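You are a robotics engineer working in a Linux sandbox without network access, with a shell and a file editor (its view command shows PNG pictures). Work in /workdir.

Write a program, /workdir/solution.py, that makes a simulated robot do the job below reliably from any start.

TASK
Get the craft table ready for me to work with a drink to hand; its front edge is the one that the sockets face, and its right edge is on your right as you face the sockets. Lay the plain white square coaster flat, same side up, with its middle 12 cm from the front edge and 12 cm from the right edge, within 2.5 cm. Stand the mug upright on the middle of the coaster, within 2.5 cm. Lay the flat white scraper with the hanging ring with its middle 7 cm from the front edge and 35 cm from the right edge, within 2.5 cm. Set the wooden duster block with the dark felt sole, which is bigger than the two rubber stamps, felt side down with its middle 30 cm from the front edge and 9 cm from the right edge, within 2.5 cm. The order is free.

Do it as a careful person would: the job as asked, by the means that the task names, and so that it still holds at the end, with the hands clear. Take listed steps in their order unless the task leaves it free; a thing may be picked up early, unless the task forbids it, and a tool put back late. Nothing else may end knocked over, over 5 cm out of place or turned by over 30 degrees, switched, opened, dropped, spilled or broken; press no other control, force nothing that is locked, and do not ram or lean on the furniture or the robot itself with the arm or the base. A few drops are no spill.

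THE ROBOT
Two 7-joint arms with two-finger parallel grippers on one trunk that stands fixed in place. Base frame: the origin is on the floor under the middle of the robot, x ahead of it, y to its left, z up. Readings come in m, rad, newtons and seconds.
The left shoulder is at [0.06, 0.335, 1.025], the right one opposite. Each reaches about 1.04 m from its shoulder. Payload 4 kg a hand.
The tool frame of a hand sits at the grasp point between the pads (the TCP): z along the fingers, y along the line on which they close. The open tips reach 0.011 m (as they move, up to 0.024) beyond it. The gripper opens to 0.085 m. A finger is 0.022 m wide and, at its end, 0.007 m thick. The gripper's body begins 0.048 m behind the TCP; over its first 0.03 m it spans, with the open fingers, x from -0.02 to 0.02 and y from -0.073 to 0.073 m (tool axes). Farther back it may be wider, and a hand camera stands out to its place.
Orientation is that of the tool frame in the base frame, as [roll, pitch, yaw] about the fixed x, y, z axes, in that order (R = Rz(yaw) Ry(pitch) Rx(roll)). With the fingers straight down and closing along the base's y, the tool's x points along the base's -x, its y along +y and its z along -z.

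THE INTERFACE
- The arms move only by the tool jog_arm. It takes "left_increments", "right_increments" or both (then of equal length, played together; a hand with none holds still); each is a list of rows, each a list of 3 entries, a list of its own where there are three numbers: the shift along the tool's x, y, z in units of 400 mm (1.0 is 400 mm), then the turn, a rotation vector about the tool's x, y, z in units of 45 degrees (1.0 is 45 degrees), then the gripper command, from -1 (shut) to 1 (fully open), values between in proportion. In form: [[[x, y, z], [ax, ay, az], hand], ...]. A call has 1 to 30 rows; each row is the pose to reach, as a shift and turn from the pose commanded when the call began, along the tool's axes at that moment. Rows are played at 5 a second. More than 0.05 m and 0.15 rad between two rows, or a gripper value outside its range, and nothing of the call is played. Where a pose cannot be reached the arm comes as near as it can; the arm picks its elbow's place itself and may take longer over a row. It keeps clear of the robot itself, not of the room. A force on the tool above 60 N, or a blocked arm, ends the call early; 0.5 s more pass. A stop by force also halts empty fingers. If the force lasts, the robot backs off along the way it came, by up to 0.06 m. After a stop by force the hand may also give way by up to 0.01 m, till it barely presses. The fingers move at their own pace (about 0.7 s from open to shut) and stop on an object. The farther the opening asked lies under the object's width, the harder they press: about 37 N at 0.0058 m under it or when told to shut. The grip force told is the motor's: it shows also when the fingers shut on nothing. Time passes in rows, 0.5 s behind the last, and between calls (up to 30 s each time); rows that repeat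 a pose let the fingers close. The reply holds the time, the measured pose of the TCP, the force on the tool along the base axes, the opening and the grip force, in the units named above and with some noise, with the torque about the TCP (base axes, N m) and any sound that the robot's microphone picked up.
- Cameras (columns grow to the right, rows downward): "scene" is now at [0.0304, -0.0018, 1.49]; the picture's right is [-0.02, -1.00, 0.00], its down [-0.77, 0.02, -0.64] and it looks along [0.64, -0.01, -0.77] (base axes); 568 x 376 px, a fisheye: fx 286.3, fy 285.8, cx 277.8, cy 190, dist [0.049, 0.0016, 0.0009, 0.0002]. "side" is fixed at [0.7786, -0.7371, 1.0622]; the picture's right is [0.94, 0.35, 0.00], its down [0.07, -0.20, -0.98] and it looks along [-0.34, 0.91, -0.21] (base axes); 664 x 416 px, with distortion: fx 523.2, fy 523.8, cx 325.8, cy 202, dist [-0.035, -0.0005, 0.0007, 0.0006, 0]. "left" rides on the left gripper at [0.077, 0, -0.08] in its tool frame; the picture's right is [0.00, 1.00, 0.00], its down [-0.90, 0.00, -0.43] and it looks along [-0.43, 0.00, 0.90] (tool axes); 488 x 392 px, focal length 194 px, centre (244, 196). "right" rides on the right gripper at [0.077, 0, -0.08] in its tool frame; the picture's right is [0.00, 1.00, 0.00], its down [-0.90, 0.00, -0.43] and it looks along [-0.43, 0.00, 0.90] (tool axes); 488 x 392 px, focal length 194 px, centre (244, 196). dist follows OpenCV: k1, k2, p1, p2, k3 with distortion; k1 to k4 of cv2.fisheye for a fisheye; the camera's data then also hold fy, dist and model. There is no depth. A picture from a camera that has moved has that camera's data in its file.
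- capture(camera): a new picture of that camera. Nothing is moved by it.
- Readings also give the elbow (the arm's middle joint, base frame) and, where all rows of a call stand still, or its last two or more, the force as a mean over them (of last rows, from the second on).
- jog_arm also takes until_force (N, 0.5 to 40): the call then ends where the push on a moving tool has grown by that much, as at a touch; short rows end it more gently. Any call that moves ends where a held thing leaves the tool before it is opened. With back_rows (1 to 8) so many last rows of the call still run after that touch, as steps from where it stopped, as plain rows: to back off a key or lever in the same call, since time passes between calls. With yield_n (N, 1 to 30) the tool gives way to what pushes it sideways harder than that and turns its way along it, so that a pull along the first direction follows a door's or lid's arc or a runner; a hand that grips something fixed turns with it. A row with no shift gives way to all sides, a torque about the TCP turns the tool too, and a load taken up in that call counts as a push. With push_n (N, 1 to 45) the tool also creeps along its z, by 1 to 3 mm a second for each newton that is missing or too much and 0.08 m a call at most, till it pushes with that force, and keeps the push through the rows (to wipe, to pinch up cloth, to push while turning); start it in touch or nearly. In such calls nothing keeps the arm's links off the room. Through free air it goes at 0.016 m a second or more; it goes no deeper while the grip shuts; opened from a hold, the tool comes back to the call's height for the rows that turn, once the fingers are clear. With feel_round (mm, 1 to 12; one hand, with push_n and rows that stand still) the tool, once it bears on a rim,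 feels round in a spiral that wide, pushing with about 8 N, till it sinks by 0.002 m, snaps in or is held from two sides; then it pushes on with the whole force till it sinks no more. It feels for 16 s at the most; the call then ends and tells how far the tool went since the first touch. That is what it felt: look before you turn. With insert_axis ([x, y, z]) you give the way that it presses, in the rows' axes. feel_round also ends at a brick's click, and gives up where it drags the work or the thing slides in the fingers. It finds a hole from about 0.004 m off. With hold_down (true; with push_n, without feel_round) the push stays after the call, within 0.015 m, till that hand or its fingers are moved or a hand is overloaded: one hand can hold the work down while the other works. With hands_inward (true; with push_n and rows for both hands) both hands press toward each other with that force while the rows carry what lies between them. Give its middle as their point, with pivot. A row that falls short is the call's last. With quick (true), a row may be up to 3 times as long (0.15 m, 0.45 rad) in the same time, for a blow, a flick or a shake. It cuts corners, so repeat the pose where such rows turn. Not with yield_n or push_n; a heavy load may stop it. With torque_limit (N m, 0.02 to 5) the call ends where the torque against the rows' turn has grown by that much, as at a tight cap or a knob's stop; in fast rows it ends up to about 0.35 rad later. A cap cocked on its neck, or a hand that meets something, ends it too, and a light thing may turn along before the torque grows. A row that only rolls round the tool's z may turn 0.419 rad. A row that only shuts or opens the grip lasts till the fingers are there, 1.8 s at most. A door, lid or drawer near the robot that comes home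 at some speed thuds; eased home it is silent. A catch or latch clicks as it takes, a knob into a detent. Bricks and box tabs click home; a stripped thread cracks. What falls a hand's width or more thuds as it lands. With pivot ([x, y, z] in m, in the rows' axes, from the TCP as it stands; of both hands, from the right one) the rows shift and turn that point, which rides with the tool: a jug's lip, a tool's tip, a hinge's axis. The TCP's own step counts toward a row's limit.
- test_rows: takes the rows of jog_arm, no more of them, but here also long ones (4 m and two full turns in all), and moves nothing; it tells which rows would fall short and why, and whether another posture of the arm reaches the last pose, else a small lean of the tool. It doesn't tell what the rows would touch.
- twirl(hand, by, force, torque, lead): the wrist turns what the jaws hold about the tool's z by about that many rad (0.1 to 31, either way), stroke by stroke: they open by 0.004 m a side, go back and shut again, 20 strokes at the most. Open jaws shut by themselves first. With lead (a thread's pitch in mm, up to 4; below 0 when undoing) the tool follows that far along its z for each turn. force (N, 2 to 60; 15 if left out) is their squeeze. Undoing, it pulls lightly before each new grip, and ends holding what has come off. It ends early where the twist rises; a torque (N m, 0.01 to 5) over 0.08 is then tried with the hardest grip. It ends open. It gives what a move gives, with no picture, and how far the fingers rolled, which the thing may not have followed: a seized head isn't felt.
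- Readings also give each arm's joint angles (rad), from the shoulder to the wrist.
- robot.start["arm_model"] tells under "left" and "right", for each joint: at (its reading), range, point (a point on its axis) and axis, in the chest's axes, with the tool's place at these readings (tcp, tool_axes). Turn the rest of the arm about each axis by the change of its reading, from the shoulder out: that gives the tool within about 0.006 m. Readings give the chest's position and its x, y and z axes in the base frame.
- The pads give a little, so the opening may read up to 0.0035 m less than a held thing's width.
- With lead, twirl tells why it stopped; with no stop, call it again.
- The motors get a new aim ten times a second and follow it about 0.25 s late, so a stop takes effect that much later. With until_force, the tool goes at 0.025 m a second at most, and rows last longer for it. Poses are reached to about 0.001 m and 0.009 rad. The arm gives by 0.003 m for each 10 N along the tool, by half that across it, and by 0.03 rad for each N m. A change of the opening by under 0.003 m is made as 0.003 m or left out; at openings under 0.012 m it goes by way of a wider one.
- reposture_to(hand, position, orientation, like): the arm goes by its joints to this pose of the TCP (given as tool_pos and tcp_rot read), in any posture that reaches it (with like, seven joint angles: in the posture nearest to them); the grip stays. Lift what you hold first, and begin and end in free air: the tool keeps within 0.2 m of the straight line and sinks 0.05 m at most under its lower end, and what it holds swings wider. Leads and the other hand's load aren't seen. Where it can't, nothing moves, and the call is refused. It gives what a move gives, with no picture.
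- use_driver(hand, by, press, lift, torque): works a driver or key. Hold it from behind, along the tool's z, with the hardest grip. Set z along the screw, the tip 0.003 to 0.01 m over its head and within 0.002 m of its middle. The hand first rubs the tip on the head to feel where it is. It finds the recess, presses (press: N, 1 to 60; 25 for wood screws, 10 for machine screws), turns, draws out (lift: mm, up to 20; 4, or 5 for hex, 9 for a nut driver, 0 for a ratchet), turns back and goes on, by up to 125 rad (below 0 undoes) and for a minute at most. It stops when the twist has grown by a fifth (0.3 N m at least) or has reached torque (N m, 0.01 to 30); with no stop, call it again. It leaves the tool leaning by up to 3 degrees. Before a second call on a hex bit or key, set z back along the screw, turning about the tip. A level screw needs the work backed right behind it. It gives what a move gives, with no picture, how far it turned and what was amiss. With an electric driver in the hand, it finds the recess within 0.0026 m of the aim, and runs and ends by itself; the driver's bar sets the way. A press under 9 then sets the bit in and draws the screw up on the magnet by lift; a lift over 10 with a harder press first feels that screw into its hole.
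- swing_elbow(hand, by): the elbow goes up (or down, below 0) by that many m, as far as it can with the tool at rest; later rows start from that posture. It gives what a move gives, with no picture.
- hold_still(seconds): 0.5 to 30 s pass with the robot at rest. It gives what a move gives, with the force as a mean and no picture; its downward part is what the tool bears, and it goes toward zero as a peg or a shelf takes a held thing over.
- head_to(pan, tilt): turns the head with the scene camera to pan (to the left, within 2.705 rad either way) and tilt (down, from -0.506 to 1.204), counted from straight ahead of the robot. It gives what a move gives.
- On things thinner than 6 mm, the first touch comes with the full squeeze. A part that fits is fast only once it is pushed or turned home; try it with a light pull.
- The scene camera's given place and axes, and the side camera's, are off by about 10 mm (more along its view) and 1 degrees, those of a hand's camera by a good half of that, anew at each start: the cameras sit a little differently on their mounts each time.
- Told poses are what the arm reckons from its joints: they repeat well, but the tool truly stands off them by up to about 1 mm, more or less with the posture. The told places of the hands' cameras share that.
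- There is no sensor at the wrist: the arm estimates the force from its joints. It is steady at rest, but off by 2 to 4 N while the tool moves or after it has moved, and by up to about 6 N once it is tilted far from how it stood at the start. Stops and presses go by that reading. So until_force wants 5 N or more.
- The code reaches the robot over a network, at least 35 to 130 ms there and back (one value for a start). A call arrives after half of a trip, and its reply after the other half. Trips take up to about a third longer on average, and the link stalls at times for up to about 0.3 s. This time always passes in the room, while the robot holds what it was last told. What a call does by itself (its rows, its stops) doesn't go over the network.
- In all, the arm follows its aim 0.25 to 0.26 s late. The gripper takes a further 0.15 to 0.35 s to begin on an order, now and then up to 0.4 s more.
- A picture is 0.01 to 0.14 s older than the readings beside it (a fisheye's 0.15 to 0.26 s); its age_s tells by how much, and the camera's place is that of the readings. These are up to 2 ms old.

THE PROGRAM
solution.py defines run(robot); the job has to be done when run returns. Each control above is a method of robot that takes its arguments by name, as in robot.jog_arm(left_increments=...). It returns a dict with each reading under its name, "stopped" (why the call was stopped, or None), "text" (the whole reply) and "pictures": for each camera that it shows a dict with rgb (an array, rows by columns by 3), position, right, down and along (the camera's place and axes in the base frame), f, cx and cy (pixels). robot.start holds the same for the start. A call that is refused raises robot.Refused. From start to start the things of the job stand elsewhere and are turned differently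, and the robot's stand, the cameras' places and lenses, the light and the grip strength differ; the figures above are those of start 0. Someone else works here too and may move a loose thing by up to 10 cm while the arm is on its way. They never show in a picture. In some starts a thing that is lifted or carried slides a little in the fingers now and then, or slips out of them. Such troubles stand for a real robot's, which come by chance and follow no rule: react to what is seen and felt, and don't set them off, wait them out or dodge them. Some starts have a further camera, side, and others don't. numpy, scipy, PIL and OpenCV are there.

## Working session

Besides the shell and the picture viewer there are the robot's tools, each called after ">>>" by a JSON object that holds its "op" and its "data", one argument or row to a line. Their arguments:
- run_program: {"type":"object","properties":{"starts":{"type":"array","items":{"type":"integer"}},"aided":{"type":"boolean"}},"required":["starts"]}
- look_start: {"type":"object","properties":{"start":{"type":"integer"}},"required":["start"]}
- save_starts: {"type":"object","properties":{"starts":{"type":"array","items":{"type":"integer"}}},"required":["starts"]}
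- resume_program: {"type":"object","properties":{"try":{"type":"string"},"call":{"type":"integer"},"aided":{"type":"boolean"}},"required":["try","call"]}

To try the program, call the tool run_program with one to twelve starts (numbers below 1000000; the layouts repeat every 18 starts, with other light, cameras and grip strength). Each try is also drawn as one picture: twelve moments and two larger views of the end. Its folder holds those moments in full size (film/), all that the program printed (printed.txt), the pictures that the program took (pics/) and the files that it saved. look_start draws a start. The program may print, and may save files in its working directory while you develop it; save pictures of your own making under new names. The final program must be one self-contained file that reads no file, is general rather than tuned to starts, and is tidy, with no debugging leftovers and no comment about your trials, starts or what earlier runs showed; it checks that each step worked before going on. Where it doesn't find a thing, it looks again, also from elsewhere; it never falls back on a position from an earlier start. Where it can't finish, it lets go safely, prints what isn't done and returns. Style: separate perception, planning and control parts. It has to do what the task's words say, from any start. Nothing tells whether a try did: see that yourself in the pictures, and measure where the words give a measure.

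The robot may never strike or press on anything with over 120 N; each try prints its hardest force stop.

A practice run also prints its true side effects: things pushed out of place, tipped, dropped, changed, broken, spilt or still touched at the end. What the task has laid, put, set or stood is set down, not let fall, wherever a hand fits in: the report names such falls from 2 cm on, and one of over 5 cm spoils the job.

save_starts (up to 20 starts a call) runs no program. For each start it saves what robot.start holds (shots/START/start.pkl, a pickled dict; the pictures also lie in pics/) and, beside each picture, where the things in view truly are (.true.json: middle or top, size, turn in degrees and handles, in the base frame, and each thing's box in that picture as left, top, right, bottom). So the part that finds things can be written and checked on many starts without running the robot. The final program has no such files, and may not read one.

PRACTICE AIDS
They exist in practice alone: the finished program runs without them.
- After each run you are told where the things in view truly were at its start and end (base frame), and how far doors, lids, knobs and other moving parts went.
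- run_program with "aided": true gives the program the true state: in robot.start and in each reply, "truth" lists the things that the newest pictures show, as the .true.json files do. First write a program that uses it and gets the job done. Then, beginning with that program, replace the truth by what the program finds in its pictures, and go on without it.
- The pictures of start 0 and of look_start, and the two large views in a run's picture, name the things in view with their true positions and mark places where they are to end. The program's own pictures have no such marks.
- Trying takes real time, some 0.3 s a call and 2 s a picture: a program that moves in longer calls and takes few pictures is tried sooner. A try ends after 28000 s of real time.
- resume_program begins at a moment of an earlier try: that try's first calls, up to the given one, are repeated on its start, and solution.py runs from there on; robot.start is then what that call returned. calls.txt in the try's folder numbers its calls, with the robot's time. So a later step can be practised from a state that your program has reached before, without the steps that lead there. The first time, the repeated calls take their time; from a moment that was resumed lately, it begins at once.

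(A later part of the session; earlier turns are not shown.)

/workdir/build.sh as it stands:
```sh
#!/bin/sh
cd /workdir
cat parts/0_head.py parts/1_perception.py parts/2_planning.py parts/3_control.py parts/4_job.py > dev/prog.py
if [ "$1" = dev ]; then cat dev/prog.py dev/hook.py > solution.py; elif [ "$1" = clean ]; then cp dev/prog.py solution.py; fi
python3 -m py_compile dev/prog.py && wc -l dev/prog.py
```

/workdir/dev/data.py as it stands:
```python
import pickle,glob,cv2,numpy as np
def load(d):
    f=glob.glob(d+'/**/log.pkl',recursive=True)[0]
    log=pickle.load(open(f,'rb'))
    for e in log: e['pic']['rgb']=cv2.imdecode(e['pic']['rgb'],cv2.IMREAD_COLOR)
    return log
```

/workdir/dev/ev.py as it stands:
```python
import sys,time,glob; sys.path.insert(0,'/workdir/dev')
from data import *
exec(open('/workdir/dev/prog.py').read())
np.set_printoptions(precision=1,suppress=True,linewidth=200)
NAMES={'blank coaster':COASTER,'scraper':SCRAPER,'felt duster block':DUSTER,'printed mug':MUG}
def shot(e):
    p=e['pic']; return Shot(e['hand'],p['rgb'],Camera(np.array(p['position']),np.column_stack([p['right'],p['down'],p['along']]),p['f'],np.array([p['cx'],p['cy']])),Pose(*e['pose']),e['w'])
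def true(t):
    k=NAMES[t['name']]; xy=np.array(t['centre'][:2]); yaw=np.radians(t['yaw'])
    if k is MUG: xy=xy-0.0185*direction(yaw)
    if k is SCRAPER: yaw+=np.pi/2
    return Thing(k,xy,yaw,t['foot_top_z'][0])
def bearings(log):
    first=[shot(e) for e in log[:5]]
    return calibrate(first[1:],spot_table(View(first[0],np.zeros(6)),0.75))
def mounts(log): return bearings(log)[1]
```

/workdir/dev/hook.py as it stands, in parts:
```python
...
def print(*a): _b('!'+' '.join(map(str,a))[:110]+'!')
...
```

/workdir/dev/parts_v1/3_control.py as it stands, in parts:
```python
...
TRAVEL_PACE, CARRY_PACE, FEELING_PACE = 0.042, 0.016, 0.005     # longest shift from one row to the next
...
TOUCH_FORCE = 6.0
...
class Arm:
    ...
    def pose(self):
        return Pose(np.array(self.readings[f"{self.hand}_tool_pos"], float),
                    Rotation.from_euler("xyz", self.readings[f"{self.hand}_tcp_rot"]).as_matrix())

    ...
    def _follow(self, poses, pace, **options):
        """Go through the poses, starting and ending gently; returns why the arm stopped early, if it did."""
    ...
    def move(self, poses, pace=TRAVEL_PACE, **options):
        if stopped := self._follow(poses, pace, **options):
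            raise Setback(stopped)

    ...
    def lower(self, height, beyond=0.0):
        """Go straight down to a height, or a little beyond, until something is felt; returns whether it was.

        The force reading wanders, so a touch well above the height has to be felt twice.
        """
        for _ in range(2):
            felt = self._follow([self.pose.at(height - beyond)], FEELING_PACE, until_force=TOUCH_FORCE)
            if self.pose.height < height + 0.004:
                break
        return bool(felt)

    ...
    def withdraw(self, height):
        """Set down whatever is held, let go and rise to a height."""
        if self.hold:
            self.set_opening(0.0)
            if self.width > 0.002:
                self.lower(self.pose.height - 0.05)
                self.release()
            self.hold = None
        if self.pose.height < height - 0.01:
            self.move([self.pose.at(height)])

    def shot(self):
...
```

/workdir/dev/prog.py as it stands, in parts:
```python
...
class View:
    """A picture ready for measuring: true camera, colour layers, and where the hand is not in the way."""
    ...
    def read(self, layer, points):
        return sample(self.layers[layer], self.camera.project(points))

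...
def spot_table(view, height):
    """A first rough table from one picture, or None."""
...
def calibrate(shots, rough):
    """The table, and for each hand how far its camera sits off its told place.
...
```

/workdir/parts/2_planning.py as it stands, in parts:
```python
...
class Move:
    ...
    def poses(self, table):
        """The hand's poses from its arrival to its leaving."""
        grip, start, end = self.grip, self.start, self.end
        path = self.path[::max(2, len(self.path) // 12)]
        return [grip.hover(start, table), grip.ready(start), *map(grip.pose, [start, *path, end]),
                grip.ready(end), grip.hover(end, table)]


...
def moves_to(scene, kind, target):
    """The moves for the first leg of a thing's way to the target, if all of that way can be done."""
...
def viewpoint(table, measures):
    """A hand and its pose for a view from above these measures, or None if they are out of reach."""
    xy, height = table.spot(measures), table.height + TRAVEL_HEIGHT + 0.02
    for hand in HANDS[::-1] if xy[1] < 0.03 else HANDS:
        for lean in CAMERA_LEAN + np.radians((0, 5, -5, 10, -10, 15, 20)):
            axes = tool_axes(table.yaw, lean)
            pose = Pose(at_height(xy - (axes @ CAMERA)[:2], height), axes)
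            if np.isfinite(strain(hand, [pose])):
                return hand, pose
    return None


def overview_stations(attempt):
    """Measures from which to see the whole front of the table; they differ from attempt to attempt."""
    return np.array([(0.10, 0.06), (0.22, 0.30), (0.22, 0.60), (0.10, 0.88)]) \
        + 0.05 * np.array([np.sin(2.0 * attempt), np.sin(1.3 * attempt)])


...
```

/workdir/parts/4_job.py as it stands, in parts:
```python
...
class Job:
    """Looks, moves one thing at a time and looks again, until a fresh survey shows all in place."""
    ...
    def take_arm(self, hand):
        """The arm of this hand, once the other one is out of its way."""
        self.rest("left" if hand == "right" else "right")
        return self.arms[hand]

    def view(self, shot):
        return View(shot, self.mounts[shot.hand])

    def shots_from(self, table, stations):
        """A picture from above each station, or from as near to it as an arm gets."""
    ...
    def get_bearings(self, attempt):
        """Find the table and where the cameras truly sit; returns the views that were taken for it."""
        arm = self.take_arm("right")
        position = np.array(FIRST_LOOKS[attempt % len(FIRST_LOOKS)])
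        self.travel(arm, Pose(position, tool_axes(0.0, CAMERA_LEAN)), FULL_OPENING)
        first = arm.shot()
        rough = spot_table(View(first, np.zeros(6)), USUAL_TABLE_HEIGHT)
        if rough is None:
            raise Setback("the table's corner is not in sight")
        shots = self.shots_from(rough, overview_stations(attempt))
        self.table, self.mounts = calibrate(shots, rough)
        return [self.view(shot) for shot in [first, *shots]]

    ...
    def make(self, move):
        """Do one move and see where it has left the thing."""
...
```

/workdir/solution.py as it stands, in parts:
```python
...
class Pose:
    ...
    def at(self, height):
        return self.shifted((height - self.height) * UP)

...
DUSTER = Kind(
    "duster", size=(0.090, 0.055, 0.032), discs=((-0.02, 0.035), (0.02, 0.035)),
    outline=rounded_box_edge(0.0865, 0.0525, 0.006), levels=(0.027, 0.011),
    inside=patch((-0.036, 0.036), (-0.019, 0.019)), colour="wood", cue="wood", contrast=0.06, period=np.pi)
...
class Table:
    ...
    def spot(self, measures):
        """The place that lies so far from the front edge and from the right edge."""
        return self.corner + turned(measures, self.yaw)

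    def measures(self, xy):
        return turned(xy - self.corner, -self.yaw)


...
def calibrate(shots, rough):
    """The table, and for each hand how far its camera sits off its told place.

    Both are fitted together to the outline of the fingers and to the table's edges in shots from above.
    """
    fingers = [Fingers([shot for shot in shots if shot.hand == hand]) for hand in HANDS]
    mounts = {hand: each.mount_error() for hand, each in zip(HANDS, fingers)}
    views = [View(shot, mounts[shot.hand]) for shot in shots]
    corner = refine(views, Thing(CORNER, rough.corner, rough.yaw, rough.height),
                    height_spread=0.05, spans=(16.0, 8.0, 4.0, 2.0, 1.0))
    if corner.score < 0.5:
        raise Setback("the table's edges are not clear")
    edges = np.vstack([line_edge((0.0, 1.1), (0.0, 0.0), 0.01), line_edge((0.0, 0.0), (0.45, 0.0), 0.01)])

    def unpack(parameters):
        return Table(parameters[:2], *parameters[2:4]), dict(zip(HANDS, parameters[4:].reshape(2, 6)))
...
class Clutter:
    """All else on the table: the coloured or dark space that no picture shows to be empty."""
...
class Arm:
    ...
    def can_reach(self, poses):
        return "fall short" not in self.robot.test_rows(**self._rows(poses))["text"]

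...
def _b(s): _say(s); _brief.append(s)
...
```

>>> {"op": "run_program", "data": {
  "starts": [35,71,89,107,59,77],
  "aided": true
}}

```text
start 35: the program ran to its end; ended at 243 s after 135 calls; force stops 0; side effects: none; picture: runs/010_start35/film.png
truly, at the start (base frame, m): blank coaster middle [0.706, 0.446, 0.744], turned 17.0 degrees; craft table top top [1.02, 0.51, 0.74], turned -90.0 degrees; printed mug middle [0.734, 0.097, 0.787], turned -90.0 degrees; scraper middle [0.831, -0.022, 0.744], turned -93.0 degrees; felt duster block middle [0.915, 0.015, 0.756], turned -1.0 degrees
truly, at the end (base frame, m): blank coaster middle [0.715, -0.133, 0.744], turned -2.0 degrees; craft table top top [1.02, 0.51, 0.74], turned -90.0 degrees; printed mug middle [0.714, -0.145, 0.795], turned -94.0 degrees; scraper middle [0.671, 0.098, 0.744], turned -93.0 degrees; felt duster block middle [0.9, -0.161, 0.756], turned -1.0 degrees
truly, parts that move: embossing press crank turns from 0 (shut) to 1130 (open) degrees: 0 at the start, 0 to 0 on the way, 0 at the end; embossing press pressure knob turns from 0 (shut) to 120 (open) degrees: 0 at the start, 0 to 0 on the way, 0 at the end; embossing press roller yoke slides from 0 (shut) to 4 (open) mm: -0 at the start, -0 to -0 on the way, -0 at the end; embossing press pressure roller turns from 0 (shut) to 360 (open) degrees: 0 at the start, 0 to 0 on the way, 0 at the end; sealing wax pot power switch turns from -12 (shut) to 12 (open) degrees: -12 at the start, -12 to -12 on the way, -12 at the end; embossing press bed slides from 0 (shut) to 235 (open) mm: 0 at the start, 0 to 0 on the way, 0 at the end
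z-0.1 <m:0.93/1mm/0 d:0.98/0mm/0 c:0.97/1mm/0 s:0.93/2mm/0> dR mL cL cL !Looking again: the left arm fell short! <m:0.93/1mm/2 d:0.98/0mm/-0 c:0.98/1mm/-0 s:0.89/2mm/-0> mL sL <m:0.91/1mm/1 d:0.98/0mm/-0 c:0.80/1mm/-0 s:0.94/2mm/0> !The coaster, the mug, the scraper and the duster are in place.! ERR c6 s2 d1 m12 axis6 t242.8 pics42

start 71: the program ran to its end; ended at 225 s after 120 calls; force stops 0; side effects: none; picture: runs/010_start71/film.png
truly, at the start (base frame, m): blank coaster middle [0.706, 0.446, 0.744], turned 17.0 degrees; craft table top top [1.02, 0.51, 0.74], turned -90.0 degrees; printed mug middle [0.734, 0.097, 0.787], turned -90.0 degrees; scraper middle [0.831, -0.022, 0.744], turned -93.0 degrees; felt duster block middle [0.915, 0.015, 0.756], turned -1.0 degrees
truly, at the end (base frame, m): blank coaster middle [0.719, -0.132, 0.744], turned 19.0 degrees; craft table top top [1.02, 0.51, 0.74], turned -90.0 degrees; printed mug middle [0.722, -0.146, 0.795], turned -88.0 degrees; scraper middle [0.669, 0.098, 0.744], turned -93.0 degrees; felt duster block middle [0.901, -0.16, 0.756], turned -1.0 degrees
truly, parts that move: embossing press crank turns from 0 (shut) to 1130 (open) degrees: 0 at the start, 0 to 0 on the way, 0 at the end; embossing press pressure knob turns from 0 (shut) to 120 (open) degrees: 0 at the start, 0 to 0 on the way, 0 at the end; embossing press roller yoke slides from 0 (shut) to 4 (open) mm: -0 at the start, -0 to -0 on the way, -0 at the end; embossing press pressure roller turns from 0 (shut) to 360 (open) degrees: 0 at the start, 0 to 0 on the way, 0 at the end; sealing wax pot power switch turns from -12 (shut) to 12 (open) degrees: -12 at the start, -12 to -12 on the way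, -12 at the end; embossing heat tool power switch turns from -12 (shut) to 12 (open) degrees: -12 at the start, -12 to -12 on the way, -12 at the end; embossing press bed slides from 0 (shut) to 235 (open) mm: 0 at the start, 0 to 0 on the way, 0 at the end
z5.3 <m:0.83/1mm/0 d:0.92/1mm/1 c:0.88/2mm/-0 s:0.87/3mm/0> dR mL [track m:0.98/2mm/2 moved 57] cL cR sL mL [track m:0.97/1mm/2 moved 24] mL <m:0.83/1mm/1 d:0.96/2mm/-0 c:0.75/1mm/-0 s:0.83/5mm/-1> !The coaster, the mug, the scraper and the duster are in place.! ERR c2 s2 d1 m14 axis5 t224.7 pics37

start 89: the program ran to its end; ended at 222 s after 126 calls; force stops 0; side effects: none; picture: runs/010_start89/film.png
truly, at the start (base frame, m): blank coaster middle [0.706, 0.446, 0.744], turned 17.0 degrees; craft table top top [1.02, 0.51, 0.74], turned -90.0 degrees; printed mug middle [0.734, 0.097, 0.787], turned -90.0 degrees; scraper middle [0.831, -0.022, 0.744], turned -93.0 degrees; felt duster block middle [0.915, 0.015, 0.756], turned -1.0 degrees
truly, at the end (base frame, m): blank coaster middle [0.72, -0.13, 0.744], turned 64.0 degrees; craft table top top [1.02, 0.51, 0.74], turned -90.0 degrees; printed mug middle [0.719, -0.142, 0.795], turned -90.0 degrees; scraper middle [0.671, 0.099, 0.744], turned -93.0 degrees; felt duster block middle [0.903, -0.159, 0.756], turned 0.0 degrees
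truly, parts that move: embossing press crank turns from 0 (shut) to 1130 (open) degrees: 0 at the start, 0 to 0 on the way, 0 at the end; sealing wax pot power switch turns from -12 (shut) to 12 (open) degrees: -12 at the start, -12 to -12 on the way, -12 at the end; embossing press bed slides from 0 (shut) to 235 (open) mm: 0 at the start, 0 to 0 on the way, 0 at the end; embossing press pressure knob turns from 0 (shut) to 120 (open) degrees: 0 at the start, 0 to 0 on the way, 0 at the end; embossing press pressure roller turns from 0 (shut) to 360 (open) degrees: 0 at the start, 0 to 0 on the way, 0 at the end
z0.4 <m:0.94/1mm/0 d:0.91/2mm/1 c:0.99/1mm/-0 s:0.95/1mm/-0> dR mL cL cL mL sL <m:0.93/1mm/3 d:0.98/2mm/-1 c:0.87/1mm/1 s:0.96/2mm/0> !The coaster, the mug, the scraper and the duster are in place.! ERR c0 s1 d3 m12 axis7 t222.0 pics39

start 107: the program ran to its end; ended at 244 s after 133 calls; force stops 0; side effects: none; picture: runs/010_start107/film.png
truly, at the start (base frame, m): blank coaster middle [0.706, 0.446, 0.744], turned 17.0 degrees; craft table top top [1.02, 0.51, 0.74], turned -90.0 degrees; printed mug middle [0.734, 0.097, 0.787], turned -90.0 degrees; scraper middle [0.831, -0.022, 0.744], turned -93.0 degrees; felt duster block middle [0.915, 0.015, 0.756], turned -1.0 degrees
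truly, at the end (base frame, m): blank coaster middle [0.724, -0.128, 0.744], turned 24.0 degrees; craft table top top [1.02, 0.51, 0.74], turned -90.0 degrees; printed mug middle [0.726, -0.141, 0.795], turned -87.0 degrees; scraper middle [0.67, 0.101, 0.744], turned -93.0 degrees; felt duster block middle [0.902, -0.159, 0.756], turned 0.0 degrees
truly, parts that move: embossing press crank turns from 0 (shut) to 1130 (open) degrees: 0 at the start, 0 to 0 on the way, 0 at the end; embossing press roller yoke slides from 0 (shut) to 4 (open) mm: -0 at the start, -0 to -0 on the way, -0 at the end; embossing press pressure roller turns from 0 (shut) to 360 (open) degrees: 0 at the start, 0 to 0 on the way, 0 at the end; sealing wax pot power switch turns from -12 (shut) to 12 (open) degrees: -12 at the start, -12 to -12 on the way, -12 at the end; embossing press bed slides from 0 (shut) to 235 (open) mm: 0 at the start, 0 to 0 on the way, 0 at the end; embossing press pressure knob turns from 0 (shut) to 120 (open) degrees: 0 at the start, 0 to 0 on the way, 0 at the end
z5.2 <m:0.91/2mm/0 d:0.97/1mm/0 c:0.89/1mm/-1 s:0.92/3mm/1> dR mL cL cL [track c:0.98/4mm/-1 moved 86] cR mL sL <m:0.86/2mm/0 d:0.97/1mm/-1 c:0.78/1mm/0 s:0.92/3mm/-0> !The coaster, the mug, the scraper and the duster are in place.! ERR c4 s1 d2 m13 axis6 t244.3 pics41

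start 59: the program ran to its end; ended at 226 s after 121 calls; force stops 0; side effects: none; picture: runs/010_start59/film.png
truly, at the start (base frame, m): blank coaster middle [0.627, 0.408, 0.744], turned -88.0 degrees; craft table top top [0.97, 0.46, 0.74], turned -90.0 degrees; printed mug middle [0.585, 0.169, 0.787], turned -90.0 degrees; scraper middle [0.781, -0.072, 0.744], turned -93.0 degrees; felt duster block middle [0.865, -0.035, 0.756], turned -1.0 degrees; kraft gift box middle [0.86, 0.28, 0.755], turned -87.0 degrees
truly, at the end (base frame, m): blank coaster middle [0.671, -0.179, 0.744], turned -118.0 degrees; craft table top top [0.97, 0.46, 0.74], turned -90.0 degrees; printed mug middle [0.67, -0.192, 0.795], turned -91.0 degrees; scraper middle [0.621, 0.049, 0.744], turned -93.0 degrees; felt duster block middle [0.851, -0.209, 0.756], turned -1.0 degrees
truly, parts that move: embossing press crank turns from 0 (shut) to 1130 (open) degrees: 0 at the start, 0 to 0 on the way, 0 at the end; embossing press pressure knob turns from 0 (shut) to 120 (open) degrees: 0 at the start, 0 to 0 on the way, 0 at the end; embossing press roller yoke slides from 0 (shut) to 4 (open) mm: -0 at the start, -0 to -0 on the way, -0 at the end; embossing press pressure roller turns from 0 (shut) to 360 (open) degrees: 0 at the start, 0 to 0 on the way, 0 at the end; sealing wax pot power switch turns from -12 (shut) to 12 (open) degrees: -12 at the start, -12 to -12 on the way, -12 at the end; embossing press bed slides from 0 (shut) to 235 (open) mm: 0 at the start, 0 to 0 on the way, 0 at the end
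z0.0 <m:0.74/5mm/0 d:0.98/2mm/0 c:0.98/1mm/0 s:0.96/1mm/0> dR cL cL cR sL mL <m:0.92/1mm/1 d:0.98/2mm/0 c:0.84/1mm/-1 s:0.96/1mm/1> !The coaster, the mug, the scraper and the duster are in place.! ERR c1 s1 d1 m13 axis6 t226.3 pics38

start 77: the program ran to its end; ended at 238 s after 134 calls; force stops 0; side effects: none; picture: runs/010_start77/film.png
truly, at the start (base frame, m): blank coaster middle [0.627, 0.408, 0.744], turned -88.0 degrees; craft table top top [0.97, 0.46, 0.74], turned -90.0 degrees; printed mug middle [0.585, 0.169, 0.787], turned -90.0 degrees; scraper middle [0.781, -0.072, 0.744], turned -93.0 degrees; felt duster block middle [0.865, -0.035, 0.756], turned -1.0 degrees; kraft gift box middle [0.86, 0.28, 0.755], turned -87.0 degrees; rubber stamp middle [0.86, 0.42, 0.754], turned -84.0 degrees; rubber stamp middle [0.865, 0.5, 0.754], turned -83.0 degrees
truly, at the end (base frame, m): blank coaster middle [0.669, -0.182, 0.744], turned -90.0 degrees; craft table top top [0.97, 0.46, 0.74], turned -90.0 degrees; printed mug middle [0.683, -0.182, 0.795], turned -62.0 degrees; scraper middle [0.62, 0.05, 0.744], turned -90.0 degrees; felt duster block middle [0.851, -0.211, 0.756], turned -1.0 degrees
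truly, parts that move: embossing press crank turns from 0 (shut) to 1130 (open) degrees: 0 at the start, 0 to 0 on the way, 0 at the end; sealing wax pot power switch turns from -12 (shut) to 12 (open) degrees: -12 at the start, -12 to -12 on the way, -12 at the end; embossing heat tool power switch turns from -12 (shut) to 12 (open) degrees: -12 at the start, -12 to -12 on the way, -12 at the end; embossing press bed slides from 0 (shut) to 235 (open) mm: 0 at the start, 0 to 0 on the way, 0 at the end
z0.8 <m:0.99/1mm/0 d:0.97/2mm/0 c:0.98/1mm/-0 s:0.94/1mm/0> dR cL [track c:0.99/0mm/-0 moved 60] mL cL cR mR sR <m:0.90/1mm/-1 d:0.98/1mm/0 c:0.91/0mm/-0 s:0.97/1mm/-1> !The coaster, the mug, the scraper and the duster are in place.! ERR c2 s0 d1 m14 axis17 t238.4 pics42
```

```bash
cd /workdir; grep -B9 "fell short" runs/010_start35/trace.txt | cut -c1-150; echo; grep -A22 "MOVE mug right" runs/010_start77/trace.txt | cut -c1-130; grep -h "MOVE scraper" runs/010_start{59,77}/trace.txt; cd dev; cat > c1.py <<'E'
__name__='x'; exec(open('/workdir/dev/ev.py').read())
for d in sorted(glob.glob('../runs/010_*'))+sorted(glob.glob('../runs/00[89]_*'))[::2]:
    log=load(d); S=[shot(e) for e in log[:5]]; rough=spot_table(View(S[0],np.zeros(6)),0.75)
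    X=np.array(log[-1]['known']['craft table top']['top'][:2])-[0.42,0.76]; o=[]
    for shots in (S[1:],S):
        T,M=calibrate(shots,rough); o.append(f"z{T.height*1000-740:5.1f} {np.round((T.corner-X)*1000,1)}")
    print(d[-8:],X,''.join(s.hand[0] for s in S),*o,sep='  ')
E
python3 c1.py
```

```text
track c:0.97/0mm/-0 moved 1
  66 t125.8 l n7 [0.672, 0.1527, 0.7894] w0.0 g20.3 F[1.6, -0.7, -1.6] [] 
track c:0.98/0mm/-0 moved 1
  68 t127.1 l n2 [0.6731, 0.1529, 0.7908] w0.0 g20.4 F[1.2, -0.9, -2.4] [] 
  69 t129.1 l n11 [0.6731, 0.1529, 0.7749] w0.0 g20.4 F[1.7, 1.0, -1.9] ['until_force'] stopped in row 7 (left hand): the force on the tool changed by
still True c:0.97/1mm/-0 moved 1
  71 t132.8 l n15 [0.6721, 0.0091, 0.7745] w0.0 g16.9 F[2.1, 6.3, 10.1] ['push_n', 'insert_axis'] 
  72 t136.3 l n15 [0.7136, -0.1322, 0.7746] w0.0 g16.9 F[-2.1, 4.8, 10.3] ['push_n', 'insert_axis'] 
  73 t137.5 l n3 [0.7109, -0.1324, 0.7777] w0.0 g20.7 F[2.5, -0.4, -3.2] [] 
!Looking again: the left arm fell short!

MOVE mug right h30 l32 t0 [0.23 0.33] -> [0.119 0.125]
  86 t163.8 r n12 [0.7352, 0.0468, 0.9209] w0.0347 g0.2 F[-0.6, 0.4, 0.5] [] 
track m:0.98/1mm/0 moved 1
  88 t165.2 r n3 [0.7606, 0.0589, 0.8784] w0.0347 g0.0 F[-1.3, 0.6, -0.3] [] 
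track m:0.81/1mm/0 moved 0
  90 t166.4 r n2 [0.7602, 0.0587, 0.8791] w0.0347 g0.1 F[-0.5, -0.4, 0.1] [] 
  91 t170.0 r n15 [0.7601, 0.0588, 0.8322] w0.0347 g0.1 F[-0.4, 0.2, 0.3] ['until_force'] 
still True m:0.75/1mm/-0 moved 0
  93 t171.8 r n2 [0.76, 0.059, 0.8323] w0.0083 g28.8 F[-1.1, 0.7, 0.4] [] 
  94 t173.2 r n4 [0.7592, 0.0587, 0.8557] w0.0083 g28.9 F[-1.0, 0.5, -3.9] [] 
sag [-1.3  0.2  1.6] true [-1.1 -0.3 -1.8] tilt 1
  96 t176.2 r n11 [0.7112, -0.0232, 0.8552] w0.0083 g28.6 F[-1.0, 1.1, -3.9] [] 
sag [ 2.6 -0.1  0.4] true [ 1.8  0.1 -1.8] tilt 1
  98 t179.7 r n14 [0.6465, -0.1456, 0.8547] w0.0072 g29.0 F[-0.5, 1.3, -2.5] [] 
sag [ 2.6 -2.3 -9.3] true [  5.7   2.8 -14.8] tilt 8
  100 t180.9 r n2 [0.6445, -0.1433, 0.8631] w0.0072 g28.7 F[-0.8, 2.1, -3.0] [] 
  101 t182.9 r n10 [0.6445, -0.1441, 0.8481] w0.0072 g28.4 F[-1.2, -0.3, -0.1] ['until_force'] stopped in row 7 (right hand): the 
  102 t184.5 r n2 [0.6447, -0.1433, 0.8485] w0.0347 g0.0 F[-1.1, 0.5, 0.9] [] 
  103 t186.1 r n5 [0.6453, -0.1439, 0.8859] w0.0347 g0.0 F[-1.1, 0.3, -0.8] [] 
  104 t187.8 r n3 [0.6291, -0.1558, 0.921] w0.0848 g0.0 F[-1.2, 1.0, -0.3] [] 
track m:0.98/1mm/-1 moved 10
MOVE scraper right h-3 l25 t0 [0.23  0.228] -> [0.07 0.35]
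  107 t190.6 r n9 [0.7206, -0.0689, 0.9201] w0.0448 g0.0 F[-0.5, 0.4, -0.8] [] 
MOVE scraper left h-3 l52 t0 [0.231 0.228] -> [0.07 0.35]
MOVE scraper right h-3 l25 t0 [0.23  0.228] -> [0.07 0.35]
start107  [ 0.6 -0.2]  rrlll  z  5.2 [1.4 0.9]  z -5.6 [-4.3  1.1]
_start35  [ 0.6 -0.2]  rrlll  z -0.1 [-0.9 -0.6]  z -3.3 [-1.8 -0.3]
_start59  [ 0.6 -0.3]  rrrll  z  0.0 [0.  0.6]  z -0.3 [0.  0.6]
_start71  [ 0.6 -0.2]  rrlll  z  5.3 [0.6 0.2]  z -5.7 [-2.6 -2. ]
_start77  [ 0.6 -0.3]  rrrll  z  0.8 [ 0.6 -0.5]  z  0.3 [0.4 0.4]
_start89  [ 0.6 -0.2]  rrlll  z  0.4 [ 0.8 -0.6]  z -2.0 [ 0.  -0.5]
_start45  [ 0.5 -0.4]  rrrll  z  0.2 [0.1 0.3]  z  0.8 [-0.   0.3]
_start47  [ 0.5 -0.4]  rrrll  z  2.3 [ 1.4 -1.2]  z  1.4 [ 0.8 -1.1]
_start49  [ 0.5 -0.4]  rrrll  z  1.2 [ 0.7 -0.5]  z  0.3 [ 0.1 -0.5]
_start51  [ 0.5 -0.4]  rrrll  z  1.7 [ 1.  -0.5]  z  0.1 [0.4 0.2]
_start27  [ 0.5 -0.4]  rrrll  z  0.9 [ 0.8 -0.8]  z  0.8 [ 0.8 -0.8]
_start30  [ 0.5 -0.4]  rrrll  z  1.0 [ 0.3 -0.6]  z  1.1 [ 0.6 -0.7]
_start32  [ 0.5 -0.4]  rrrll  z  0.7 [ 0.6 -1.1]  z -0.3 [ 0.1 -0.8]
_start47  [ 0.5 -0.4]  rrrll  z  2.4 [ 1.6 -0.9]  z  0.6 [ 0.6 -0.4]
```

```bash
cd /workdir; python3 - <<'E'
def sub(f,a,b):
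    s=open(f).read(); assert s.count(a)==1,(f,a,s.count(a)); open(f,'w').write(s.replace(a,b))
sub('parts/2_planning.py','if xy[1] < 0.03 else','if xy[1] < 0.1 * xy[0] else')
sub('parts/4_job.py','''        shots = self.shots_from(rough, overview_stations(attempt))
''','''        shots = [first, *self.shots_from(rough, overview_stations(attempt))]
''')
sub('parts/4_job.py','for shot in [first, *shots]]','for shot in shots]')
sub('dev/ev.py','calibrate(first[1:],','calibrate(first,')
E
./build.sh dev; cat > dev/far.py <<'E'

_arr=Job.arrange
def _arr2(self):
    if not getattr(self,'far',0):
        self.far=1; Clutter.DEPTH=0.48
        try:
            for target in ((0.405,0.262),(0.40,0.262),(0.39,0.262)):
                ms=moves_to(self.scene,DUSTER,self.table.spot(target))
                ms=[m for m in ms[:20] if self.take_arm(m.grip.hand).can_reach(m.poses(self.table))]
                if ms: self.make(ms[0]); _b(f'FAR{np.round(self.table.measures(self.scene.things[DUSTER].xy),3)}'); break
        finally: Clutter.DEPTH=0.44
    _arr(self)
Job.arrange=_arr2
E
cat dev/far.py >> solution.py
```

```text
1359 dev/prog.py
```

>>> {"op": "run_program", "data": {
  "starts": [17,35,23],
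  "aided": true
}}

```text
start 17: the program ran to its end; ended at 289 s after 162 calls; force stops 0; side effects: none; picture: runs/011_start17/film.png
truly, at the start (base frame, m): blank coaster middle [0.706, 0.446, 0.744], turned 17.0 degrees; craft table top top [1.02, 0.51, 0.74], turned -90.0 degrees; printed mug middle [0.734, 0.097, 0.787], turned -90.0 degrees; scraper middle [0.831, -0.022, 0.744], turned -93.0 degrees; felt duster block middle [0.915, 0.015, 0.756], turned -1.0 degrees
truly, at the end (base frame, m): blank coaster middle [0.713, -0.133, 0.744], turned 22.0 degrees; craft table top top [1.02, 0.51, 0.74], turned -90.0 degrees; printed mug middle [0.716, -0.145, 0.795], turned -90.0 degrees; scraper middle [0.669, 0.099, 0.744], turned -94.0 degrees; felt duster block middle [0.898, -0.161, 0.756], turned 14.0 degrees
truly, parts that move: embossing press crank turns from 0 (shut) to 1130 (open) degrees: 0 at the start, 0 to 0 on the way, 0 at the end; embossing press pressure knob turns from 0 (shut) to 120 (open) degrees: 0 at the start, 0 to 0 on the way, 0 at the end; embossing press roller yoke slides from 0 (shut) to 4 (open) mm: -0 at the start, -0 to -0 on the way, -0 at the end; embossing press pressure roller turns from 0 (shut) to 360 (open) degrees: 0 at the start, 0 to 0 on the way, 0 at the end; sealing wax pot power switch turns from -12 (shut) to 12 (open) degrees: -12 at the start, -12 to -12 on the way, -12 at the end; embossing heat tool power switch turns from -12 (shut) to 12 (open) degrees: -12 at the start, -12 to -12 on the way, -12 at the end; embossing press bed slides from 0 (shut) to 235 (open) mm: 0 at the start, 0 to 0 on the way, 0 at the end
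z-3.9 <d:0.82/5mm/0 c:0.83/1mm/0 s:0.93/2mm/-0> <m:0.63/1mm/0 d:0.90/4mm/1 c:0.88/1mm/1 s:0.94/1mm/-1> dR FAR[0.411 0.271] dR mL cL cL mL sL <m:0.72/2mm/3 d:0.90/2mm/-0 c:0.80/0mm/1 s:0.65/2mm/0> !The coaster, the mug, the scraper and the duster are in place.! ERR c8 s1 d2 m12 axis7 t289.4 pics49

start 35: the program ran to its end; ended at 369 s after 191 calls; force stops 0; side effects: none; picture: runs/011_start35/film.png
truly, at the start (base frame, m): blank coaster middle [0.706, 0.446, 0.744], turned 17.0 degrees; craft table top top [1.02, 0.51, 0.74], turned -90.0 degrees; printed mug middle [0.734, 0.097, 0.787], turned -90.0 degrees; scraper middle [0.831, -0.022, 0.744], turned -93.0 degrees; felt duster block middle [0.915, 0.015, 0.756], turned -1.0 degrees
truly, at the end (base frame, m): blank coaster middle [0.712, -0.132, 0.744], turned 14.0 degrees; craft table top top [1.02, 0.51, 0.74], turned -90.0 degrees; printed mug middle [0.716, -0.145, 0.795], turned -87.0 degrees; scraper middle [0.67, 0.1, 0.744], turned -93.0 degrees; felt duster block middle [0.901, -0.161, 0.756], turned -1.0 degrees
truly, parts that move: embossing press crank turns from 0 (shut) to 1130 (open) degrees: 0 at the start, 0 to 0 on the way, 0 at the end; embossing press pressure knob turns from 0 (shut) to 120 (open) degrees: 0 at the start, 0 to 0 on the way, 0 at the end; embossing press roller yoke slides from 0 (shut) to 4 (open) mm: -0 at the start, -0 to -0 on the way, -0 at the end; embossing press pressure roller turns from 0 (shut) to 360 (open) degrees: 0 at the start, 0 to 0 on the way, 0 at the end; sealing wax pot power switch turns from -12 (shut) to 12 (open) degrees: -12 at the start, -12 to -12 on the way, -12 at the end; embossing press bed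 slides from 0 (shut) to 235 (open) mm: 0 at the start, 0 to 0 on the way, 0 at the end
z-4.7 <d:0.79/7mm/1 c:0.83/2mm/0> <d:0.71/5mm/-0 c:0.84/1mm/1> dL !Looking again: the fingers met something on their way down to the duster! <m:0.72/3mm/13 d:0.67/5mm/1 c:0.90/2mm/0 s:0.95/3mm/-0> dR mL cL cL mL sL <m:0.65/2mm/3 d:0.88/3mm/1 c:0.78/1mm/-1> <m:0.82/1mm/3 d:0.89/2mm/-0 c:0.77/1mm/-1> <m:0.79/2mm/3 d:0.83/3mm/-0 c:0.81/1mm/-1 s:0.84/3mm/-0> !The coaster, the mug, the scraper and the duster are in place.! ERR c8 s0 d1 m14 axis6 t369.1 pics59

start 23: the program ran to its end; ended at 367 s after 216 calls; force stops 0; side effects: none; picture: runs/011_start23/film.png
truly, at the start (base frame, m): blank coaster middle [0.627, 0.408, 0.744], turned -88.0 degrees; craft table top top [0.97, 0.46, 0.74], turned -90.0 degrees; printed mug middle [0.585, 0.169, 0.787], turned -90.0 degrees; scraper middle [0.781, -0.072, 0.744], turned -93.0 degrees; felt duster block middle [0.865, -0.035, 0.756], turned -1.0 degrees; kraft gift box middle [0.86, 0.28, 0.755], turned -87.0 degrees; rubber stamp middle [0.86, 0.42, 0.754], turned -84.0 degrees; embossing folder with copper foil middle [0.865, 0.09, 0.744], turned -90.0 degrees; rubber stamp middle [0.865, 0.5, 0.754], turned -83.0 degrees
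truly, at the end (base frame, m): blank coaster middle [0.667, -0.183, 0.744], turned -72.0 degrees; craft table top top [0.97, 0.46, 0.74], turned -90.0 degrees; printed mug middle [0.67, -0.194, 0.795], turned -87.0 degrees; scraper middle [0.619, 0.05, 0.744], turned -107.0 degrees; felt duster block middle [0.851, -0.212, 0.756], turned -15.0 degrees
truly, parts that move: embossing press crank turns from 0 (shut) to 1130 (open) degrees: 0 at the start, 0 to 0 on the way, 0 at the end; embossing press pressure knob turns from 0 (shut) to 120 (open) degrees: 0 at the start, 0 to 0 on the way, 0 at the end; sealing wax pot power switch turns from -12 (shut) to 12 (open) degrees: -12 at the start, -12 to -12 on the way, -12 at the end; embossing heat tool power switch turns from -12 (shut) to 12 (open) degrees: -12 at the start, -12 to -12 on the way, -12 at the end; embossing press bed slides from 0 (shut) to 235 (open) mm: 0 at the start, 0 to 0 on the way, 0 at the end; embossing press pressure roller turns from 0 (shut) to 360 (open) degrees: 0 at the start, 0 to 0 on the way, 0 at the end
z-2.5 <d:0.89/5mm/0 c:0.86/2mm/-0 s:0.78/2mm/-0> <m:0.64/2mm/0 d:0.82/4mm/0 c:0.92/2mm/-0 s:0.85/1mm/0> dR !Looking again: stopped in row 4 (right hand): the held thing left the tool; the commanded pose is now the meas! <m:0.97/1mm/0 d:0.82/2mm/1 c:0.91/2mm/0 s:0.82/0mm/-1> dR !Looking again: stopped in row 4 (right hand): the held thing left the tool; the commanded pose is now the meas! <m:0.97/1mm/0 d:0.81/2mm/1 c:0.98/2mm/0 s:0.84/1mm/-1> dR cL cR sR !Looking again: stopped in row 10 (right hand): the held thing left the tool; the commanded pose is now the mea! <m:0.81/2mm/0 d:0.85/1mm/-0 c:0.87/1mm/0 s:0.80/1mm/0> sL mL <m:0.90/1mm/3 d:0.91/1mm/-1 c:0.79/1mm/0 s:0.75/4mm/1>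 !The coaster, the mug, the scraper and the duster are in place.! ERR c4 s1 d2 m11 axis8 t367.4 pics63
```

```bash
cd /workdir; python3 - <<'E'
def sub(f,a,b):
    s=open(f).read(); assert s.count(a)==1,(f,a,s.count(a)); open(f,'w').write(s.replace(a,b))
sub('parts/4_job.py','''        shots = [first, *self.shots_from(rough, overview_stations(attempt))]
''','''        shots = self.shots_from(rough, overview_stations(attempt))
''')
sub('parts/4_job.py','self.view(shot) for shot in shots]','self.view(shot) for shot in [first, *shots]]')
sub('dev/ev.py','calibrate(first,','calibrate(first[1:],')
E
./build.sh dev; cat dev/far.py >> solution.py; cd dev; sed -i "s/^for d in .*/for d in sorted(glob.glob('..\/runs\/011_*')):/" c1.py; python3 c1.py; cd ..; grep -h "MOVE duster\|MOVE scraper" runs/011*/trace.txt; grep -B8 "fingers met" runs/011_start35/trace.txt | cut -c1-170; grep -B4 -A5 "Looking again: stopped" runs/011_start23/trace.txt | cut -c1-150
```

```text
1359 dev/prog.py
_start17  [ 0.6 -0.2]  rrrll  z -0.1 [-0.4 -0.2]  z -3.9 [-2.   0.5]
_start23  [ 0.6 -0.3]  rrrll  z  0.7 [-0.6 -0.6]  z -2.5 [-1.7  0.3]
_start35  [ 0.6 -0.2]  rrrll  z -0.6 [-0.7 -0.3]  z -4.7 [-2.1  0.7]
MOVE duster right h14 l64 t0 [0.32  0.266] -> [0.405 0.262]
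MOVE duster right h14 l70 t0 [0.411 0.271] -> [0.3  0.09]
MOVE scraper left h-4 l32 t0 [0.233 0.229] -> [0.07 0.35]
MOVE duster right h-1 l57 t0 [0.319 0.268] -> [0.405 0.262]
MOVE duster right h-1 l34 t0 [0.318 0.246] -> [0.3  0.09]
MOVE duster right h-14 l40 t0 [0.326 0.264] -> [0.3  0.09]
MOVE scraper right h-17 l15 t0 [0.23 0.22] -> [0.07 0.35]
MOVE scraper left h-18 l15 t0 [0.171 0.247] -> [0.07 0.35]
MOVE duster left h-1 l70 t0 [0.32  0.267] -> [0.405 0.262]
MOVE duster right h-0 l50 t0 [0.322 0.265] -> [0.3  0.09]
MOVE scraper left h-3 l32 t0 [0.235 0.23 ] -> [0.07 0.35]
MOVE duster left h-1 l70 t0 [0.32  0.267] -> [0.405 0.262]
  31 t85.6 l n24 [0.7662, 0.0174, 0.917] w0.0852 g0.0 F[0.4, -4.6, -3.1] [] 
track d:0.99/6mm/0 moved 2
  33 t87.9 l n7 [0.8854, 0.017, 0.8011] w0.0852 g0.1 F[1.0, -3.0, -3.1] [] 
track d:0.94/3mm/0 moved 3
  35 t89.2 l n2 [0.8828, 0.0154, 0.8003] w0.0852 g0.0 F[0.8, -3.4, -2.1] [] 
  36 t91.2 l n13 [0.8831, 0.0148, 0.7868] w0.0852 g0.2 F[1.3, -3.8, -3.7] ['until_force'] stopped in row 7 (left hand): the force on the tool changed by as much
  37 t92.7 l n8 [0.8824, 0.0142, 0.7816] w0.0852 g0.1 F[0.2, -4.6, -3.1] ['until_force'] stopped in row 5 (left hand): the force on the tool changed by as much
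!Looking again: the fingers met something on their way down to the duster!
  49 t86.5 r n13 [0.8529, -0.0345, 0.7684] w0.0851 g0.1 F[0.5, 0.1, 1.7] ['until_force'] 
still True d:0.94/1mm/0 moved 0
  51 t88.9 r n2 [0.8529, -0.0345, 0.7687] w0.0527 g32.9 F[0.4, 0.1, 1.7] [] 
  52 t90.3 r n4 [0.8529, -0.0341, 0.793] w0.0416 g1.9 F[-0.6, -0.1, 2.5] [] stopped in row 4 (right hand): the held thing left the tool; the comma
!Looking again: stopped in row 4 (right hand): the held thing left the tool; the commanded pose is now the meas!
  53 t91.2 r n2 [0.853, -0.0338, 0.7935] w0.0 g23.3 F[0.4, 0.0, 3.3] [] 
  54 t93.0 r n6 [0.8528, -0.0343, 0.9173] w0.0 g23.1 F[0.0, -0.2, 1.0] [] 
  55 t95.2 r n8 [0.7389, -0.1443, 0.9368] w0.0848 g0.0 F[-0.3, -0.2, 0.4] [] 
  57 t97.6 r n9 [0.7398, 0.0763, 0.9375] w0.0848 g0.0 F[0.0, 0.4, -0.1] [] 
  59 t103.2 r n25 [0.4594, -0.5199, 1.0597] w0.0848 g0.0 F[-0.2, 1.1, -0.1] [] 
--
  73 t128.5 r n13 [0.8621, -0.0545, 0.7715] w0.0848 g0.1 F[-0.1, -0.4, 1.1] ['until_force'] 
still True d:0.81/1mm/0 moved 2
  75 t130.7 r n2 [0.862, -0.0546, 0.7716] w0.0527 g33.4 F[-0.2, -0.5, 1.1] [] 
  76 t132.0 r n4 [0.8623, -0.0546, 0.7964] w0.0419 g0.0 F[-2.2, -0.6, 2.5] [] stopped in row 4 (right hand): the held thing left the tool; the comma
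!Looking again: stopped in row 4 (right hand): the held thing left the tool; the commanded pose is now the meas!
  77 t133.5 r n2 [0.8624, -0.0548, 0.7978] w0.0 g23.8 F[0.3, -1.1, 3.0] [] 
  78 t134.5 r n6 [0.8614, -0.0544, 0.8391] w0.0 g25.5 F[1.5, 0.2, 1.0] [] stopped in row 3 (right hand): the held thing left the tool; the comma
  79 t136.6 r n8 [0.7388, -0.1652, 0.9378] w0.0851 g0.0 F[0.1, -0.2, 0.4] [] 
  81 t139.1 r n9 [0.7395, 0.0555, 0.9371] w0.0851 g0.1 F[0.2, 0.4, 2.0] [] 
  83 t144.7 r n25 [0.4599, -0.5204, 1.058] w0.0851 g0.0 F[-0.2, 0.1, -0.2] [] 
--
still True s:0.90/1mm/-1 moved 1
  146 t250.8 r n2 [0.783, -0.0818, 0.7679] w0.02 g33.6 F[1.6, 0.3, 0.6] [] 
  147 t252.0 r n3 [0.7827, -0.0819, 0.7843] w0.02 g33.1 F[1.7, 0.7, -0.7] [] 
  148 t254.3 r n21 [0.7092, -0.0343, 0.7845] w0.0 g27.4 F[0.6, -0.5, 0.5] [] stopped in row 10 (right hand): the held thing left the tool; the comm
!Looking again: stopped in row 10 (right hand): the held thing left the tool; the commanded pose is now the mea!
  149 t255.2 r n2 [0.7092, -0.0344, 0.7846] w0.0 g27.3 F[0.5, -0.5, 0.6] [] 
  150 t257.0 r n6 [0.7088, -0.0343, 0.9177] w0.0 g27.7 F[1.7, 0.8, 0.4] [] 
  151 t259.9 r n12 [0.726, -0.3211, 0.9372] w0.0851 g0.1 F[0.1, 0.8, 0.4] [] 
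  153 t262.2 r n8 [0.5429, -0.2904, 0.9374] w0.0851 g0.0 F[0.2, -0.6, 0.1] [] 
  155 t265.0 r n11 [0.7273, -0.1002, 0.9366] w0.0851 g0.1 F[1.1, 0.1, 0.3] [] 
```

```bash
cd /workdir; python3 - <<'E'
def sub(f,a,b):
    s=open(f).read(); assert s.count(a)==1,(f,a,s.count(a)); open(f,'w').write(s.replace(a,b))
C='parts/3_control.py'
sub(C,'''        The force reading wanders, so a touch well above the height has to be felt twice.
        """
        for _ in range(2):
            felt = self._follow([self.pose.at(height - beyond)], FEELING_PACE, until_force=TOUCH_FORCE)
            if self.pose.height < height + 0.004:
                break
''','''        The force reading wanders, so a touch well above the height counts only if the hand then gets no farther.
        """
        stop = np.inf
        for _ in range(4):
            felt = self._follow([self.pose.at(height - beyond)], FEELING_PACE, until_force=TOUCH_FORCE)
            if not height + 0.004 < self.pose.height < stop - 0.004:
                break
            stop = self.pose.height
''')
sub(C,'''        if self.pose.height < height - 0.01:
            self.move([self.pose.at(height)])
''','''        for _ in range(3):
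            if self.pose.height < height - 0.01:
                self._follow([self.pose.at(height)], TRAVEL_PACE)
''')
E
./build.sh dev; cat dev/far.py >> solution.py
```

```text
1362 dev/prog.py
```

>>> {"op": "run_program", "data": {
  "starts": [35,53,41],
  "aided": true
}}

```text
start 35: the program ran to its end; ended at 248 s after 143 calls; force stops 0; side effects: none; picture: runs/012_start35/film.png
truly, at the start (base frame, m): blank coaster middle [0.706, 0.446, 0.744], turned 17.0 degrees; craft table top top [1.02, 0.51, 0.74], turned -90.0 degrees; printed mug middle [0.734, 0.097, 0.787], turned -90.0 degrees; scraper middle [0.831, -0.022, 0.744], turned -93.0 degrees; felt duster block middle [0.915, 0.015, 0.756], turned -1.0 degrees
truly, at the end (base frame, m): blank coaster middle [0.718, -0.128, 0.744], turned 67.0 degrees; craft table top top [1.02, 0.51, 0.74], turned -90.0 degrees; printed mug middle [0.718, -0.14, 0.795], turned -92.0 degrees; scraper middle [0.67, 0.099, 0.744], turned -94.0 degrees; felt duster block middle [0.901, -0.159, 0.756], turned 13.0 degrees
truly, parts that move: embossing press crank turns from 0 (shut) to 1130 (open) degrees: 0 at the start, 0 to 0 on the way, 0 at the end; embossing press pressure knob turns from 0 (shut) to 120 (open) degrees: 0 at the start, 0 to 0 on the way, 0 at the end; embossing press roller yoke slides from 0 (shut) to 4 (open) mm: -0 at the start, -0 to -0 on the way, -0 at the end; embossing press pressure roller turns from 0 (shut) to 360 (open) degrees: 0 at the start, 0 to 0 on the way, 0 at the end; sealing wax pot power switch turns from -12 (shut) to 12 (open) degrees: -12 at the start, -12 to -12 on the way, -12 at the end; embossing press bed slides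 from 0 (shut) to 235 (open) mm: 0 at the start, 0 to 0 on the way, 0 at the end
z-0.0 <m:0.93/2mm/0 d:0.99/2mm/0 c:0.97/2mm/0 s:0.93/1mm/-0> dR FAR[0.411 0.268] dR mL cL cL mL sL <m:0.91/1mm/2 d:0.98/1mm/-0 c:0.81/1mm/-0 s:0.93/1mm/-0> !The coaster, the mug, the scraper and the duster are in place.! ERR c3 s1 d1 m12 axis7 t247.9 pics43

start 53: the program ran to its end; ended at 249 s after 143 calls; force stops 0; side effects: none; picture: runs/012_start53/film.png
truly, at the start (base frame, m): blank coaster middle [0.706, 0.446, 0.744], turned 17.0 degrees; craft table top top [1.02, 0.51, 0.74], turned -90.0 degrees; printed mug middle [0.734, 0.097, 0.787], turned -90.0 degrees; scraper middle [0.831, -0.022, 0.744], turned -93.0 degrees; felt duster block middle [0.915, 0.015, 0.756], turned -1.0 degrees
truly, at the end (base frame, m): blank coaster middle [0.716, -0.133, 0.744], turned 13.0 degrees; craft table top top [1.02, 0.51, 0.74], turned -90.0 degrees; printed mug middle [0.716, -0.146, 0.795], turned -89.0 degrees; scraper middle [0.671, 0.099, 0.744], turned -94.0 degrees; felt duster block middle [0.899, -0.161, 0.756], turned 14.0 degrees
truly, parts that move: embossing press crank turns from 0 (shut) to 1130 (open) degrees: 0 at the start, 0 to 0 on the way, 0 at the end; embossing press pressure roller turns from 0 (shut) to 360 (open) degrees: 0 at the start, 0 to 0 on the way, 0 at the end; sealing wax pot power switch turns from -12 (shut) to 12 (open) degrees: -12 at the start, -12 to -12 on the way, -12 at the end; embossing heat tool power switch turns from -12 (shut) to 12 (open) degrees: -12 at the start, -12 to -12 on the way, -12 at the end; embossing press pressure knob turns from 0 (shut) to 120 (open) degrees: 0 at the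 start, 0 to 0 on the way, 0 at the end; embossing press bed slides from 0 (shut) to 235 (open) mm: 0 at the start, 0 to 0 on the way, 0 at the end
z0.2 <m:0.93/0mm/-3 d:0.99/1mm/0 c:0.98/1mm/0 s:0.92/1mm/-0> dR FAR[0.41 0.27] dR mL cL cL mL sL <m:0.90/0mm/2 d:0.98/1mm/-0 c:0.77/1mm/0 s:0.93/2mm/-0> !The coaster, the mug, the scraper and the duster are in place.! ERR c5 s1 d1 m13 axis6 t249.0 pics43

start 41: the program ran to its end; ended at 330 s after 202 calls; force stops 0; side effects: none; picture: runs/012_start41/film.png
truly, at the start (base frame, m): blank coaster middle [0.627, 0.408, 0.744], turned -88.0 degrees; craft table top top [0.97, 0.46, 0.74], turned -90.0 degrees; printed mug middle [0.585, 0.169, 0.787], turned -90.0 degrees; scraper middle [0.781, -0.072, 0.744], turned -93.0 degrees; felt duster block middle [0.865, -0.035, 0.756], turned -1.0 degrees
truly, at the end (base frame, m): blank coaster middle [0.671, -0.18, 0.744], turned -81.0 degrees; craft table top top [0.97, 0.46, 0.74], turned -90.0 degrees; printed mug middle [0.67, -0.193, 0.795], turned -89.0 degrees; scraper middle [0.62, 0.049, 0.744], turned -78.0 degrees; felt duster block middle [0.852, -0.21, 0.756], turned 0.0 degrees
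truly, parts that move: embossing press crank turns from 0 (shut) to 1130 (open) degrees: 0 at the start, 0 to 0 on the way, 0 at the end; embossing press pressure knob turns from 0 (shut) to 120 (open) degrees: 0 at the start, 0 to 0 on the way, 0 at the end; embossing press roller yoke slides from 0 (shut) to 4 (open) mm: -0 at the start, -0 to -0 on the way, -0 at the end; embossing press pressure roller turns from 0 (shut) to 360 (open) degrees: 0 at the start, 0 to 0 on the way, 0 at the end; sealing wax pot power switch turns from -12 (shut) to 12 (open) degrees: -12 at the start, -12 to -12 on the way, -12 at the end; embossing heat tool power switch turns from -12 (shut) to 12 (open) degrees: -12 at the start, -12 to -12 on the way, -12 at the end; embossing press bed slides from 0 (shut) to 235 (open) mm: 0 at the start, 0 to 0 on the way, 0 at the end
z0.6 <m:0.96/1mm/0 d:0.98/1mm/1 c:0.98/1mm/0 s:0.92/0mm/-0> dR FAR[0.407 0.262] dR cL cL cR [track coaster NONE] !Looking again: the coaster is not where it was! <m:0.99/1mm/0 d:0.94/1mm/-1 c:0.97/1mm/-0 s:0.92/1mm/-0> cR sR !Looking again: stopped in row 11 (right hand): the held thing left the tool; the commanded pose is now the mea! <m:0.99/1mm/0 d:0.95/1mm/-1 c:0.98/0mm/0 s:0.91/1mm/0> sR mL <m:0.91/1mm/2 d:0.98/1mm/-1 c:0.82/0mm/0 s:0.94/1mm/1> !The coaster, the mug, the scraper and the duster are in place.! ERR c1 s1 d2 m13 axis6 t329.7 pics58
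```

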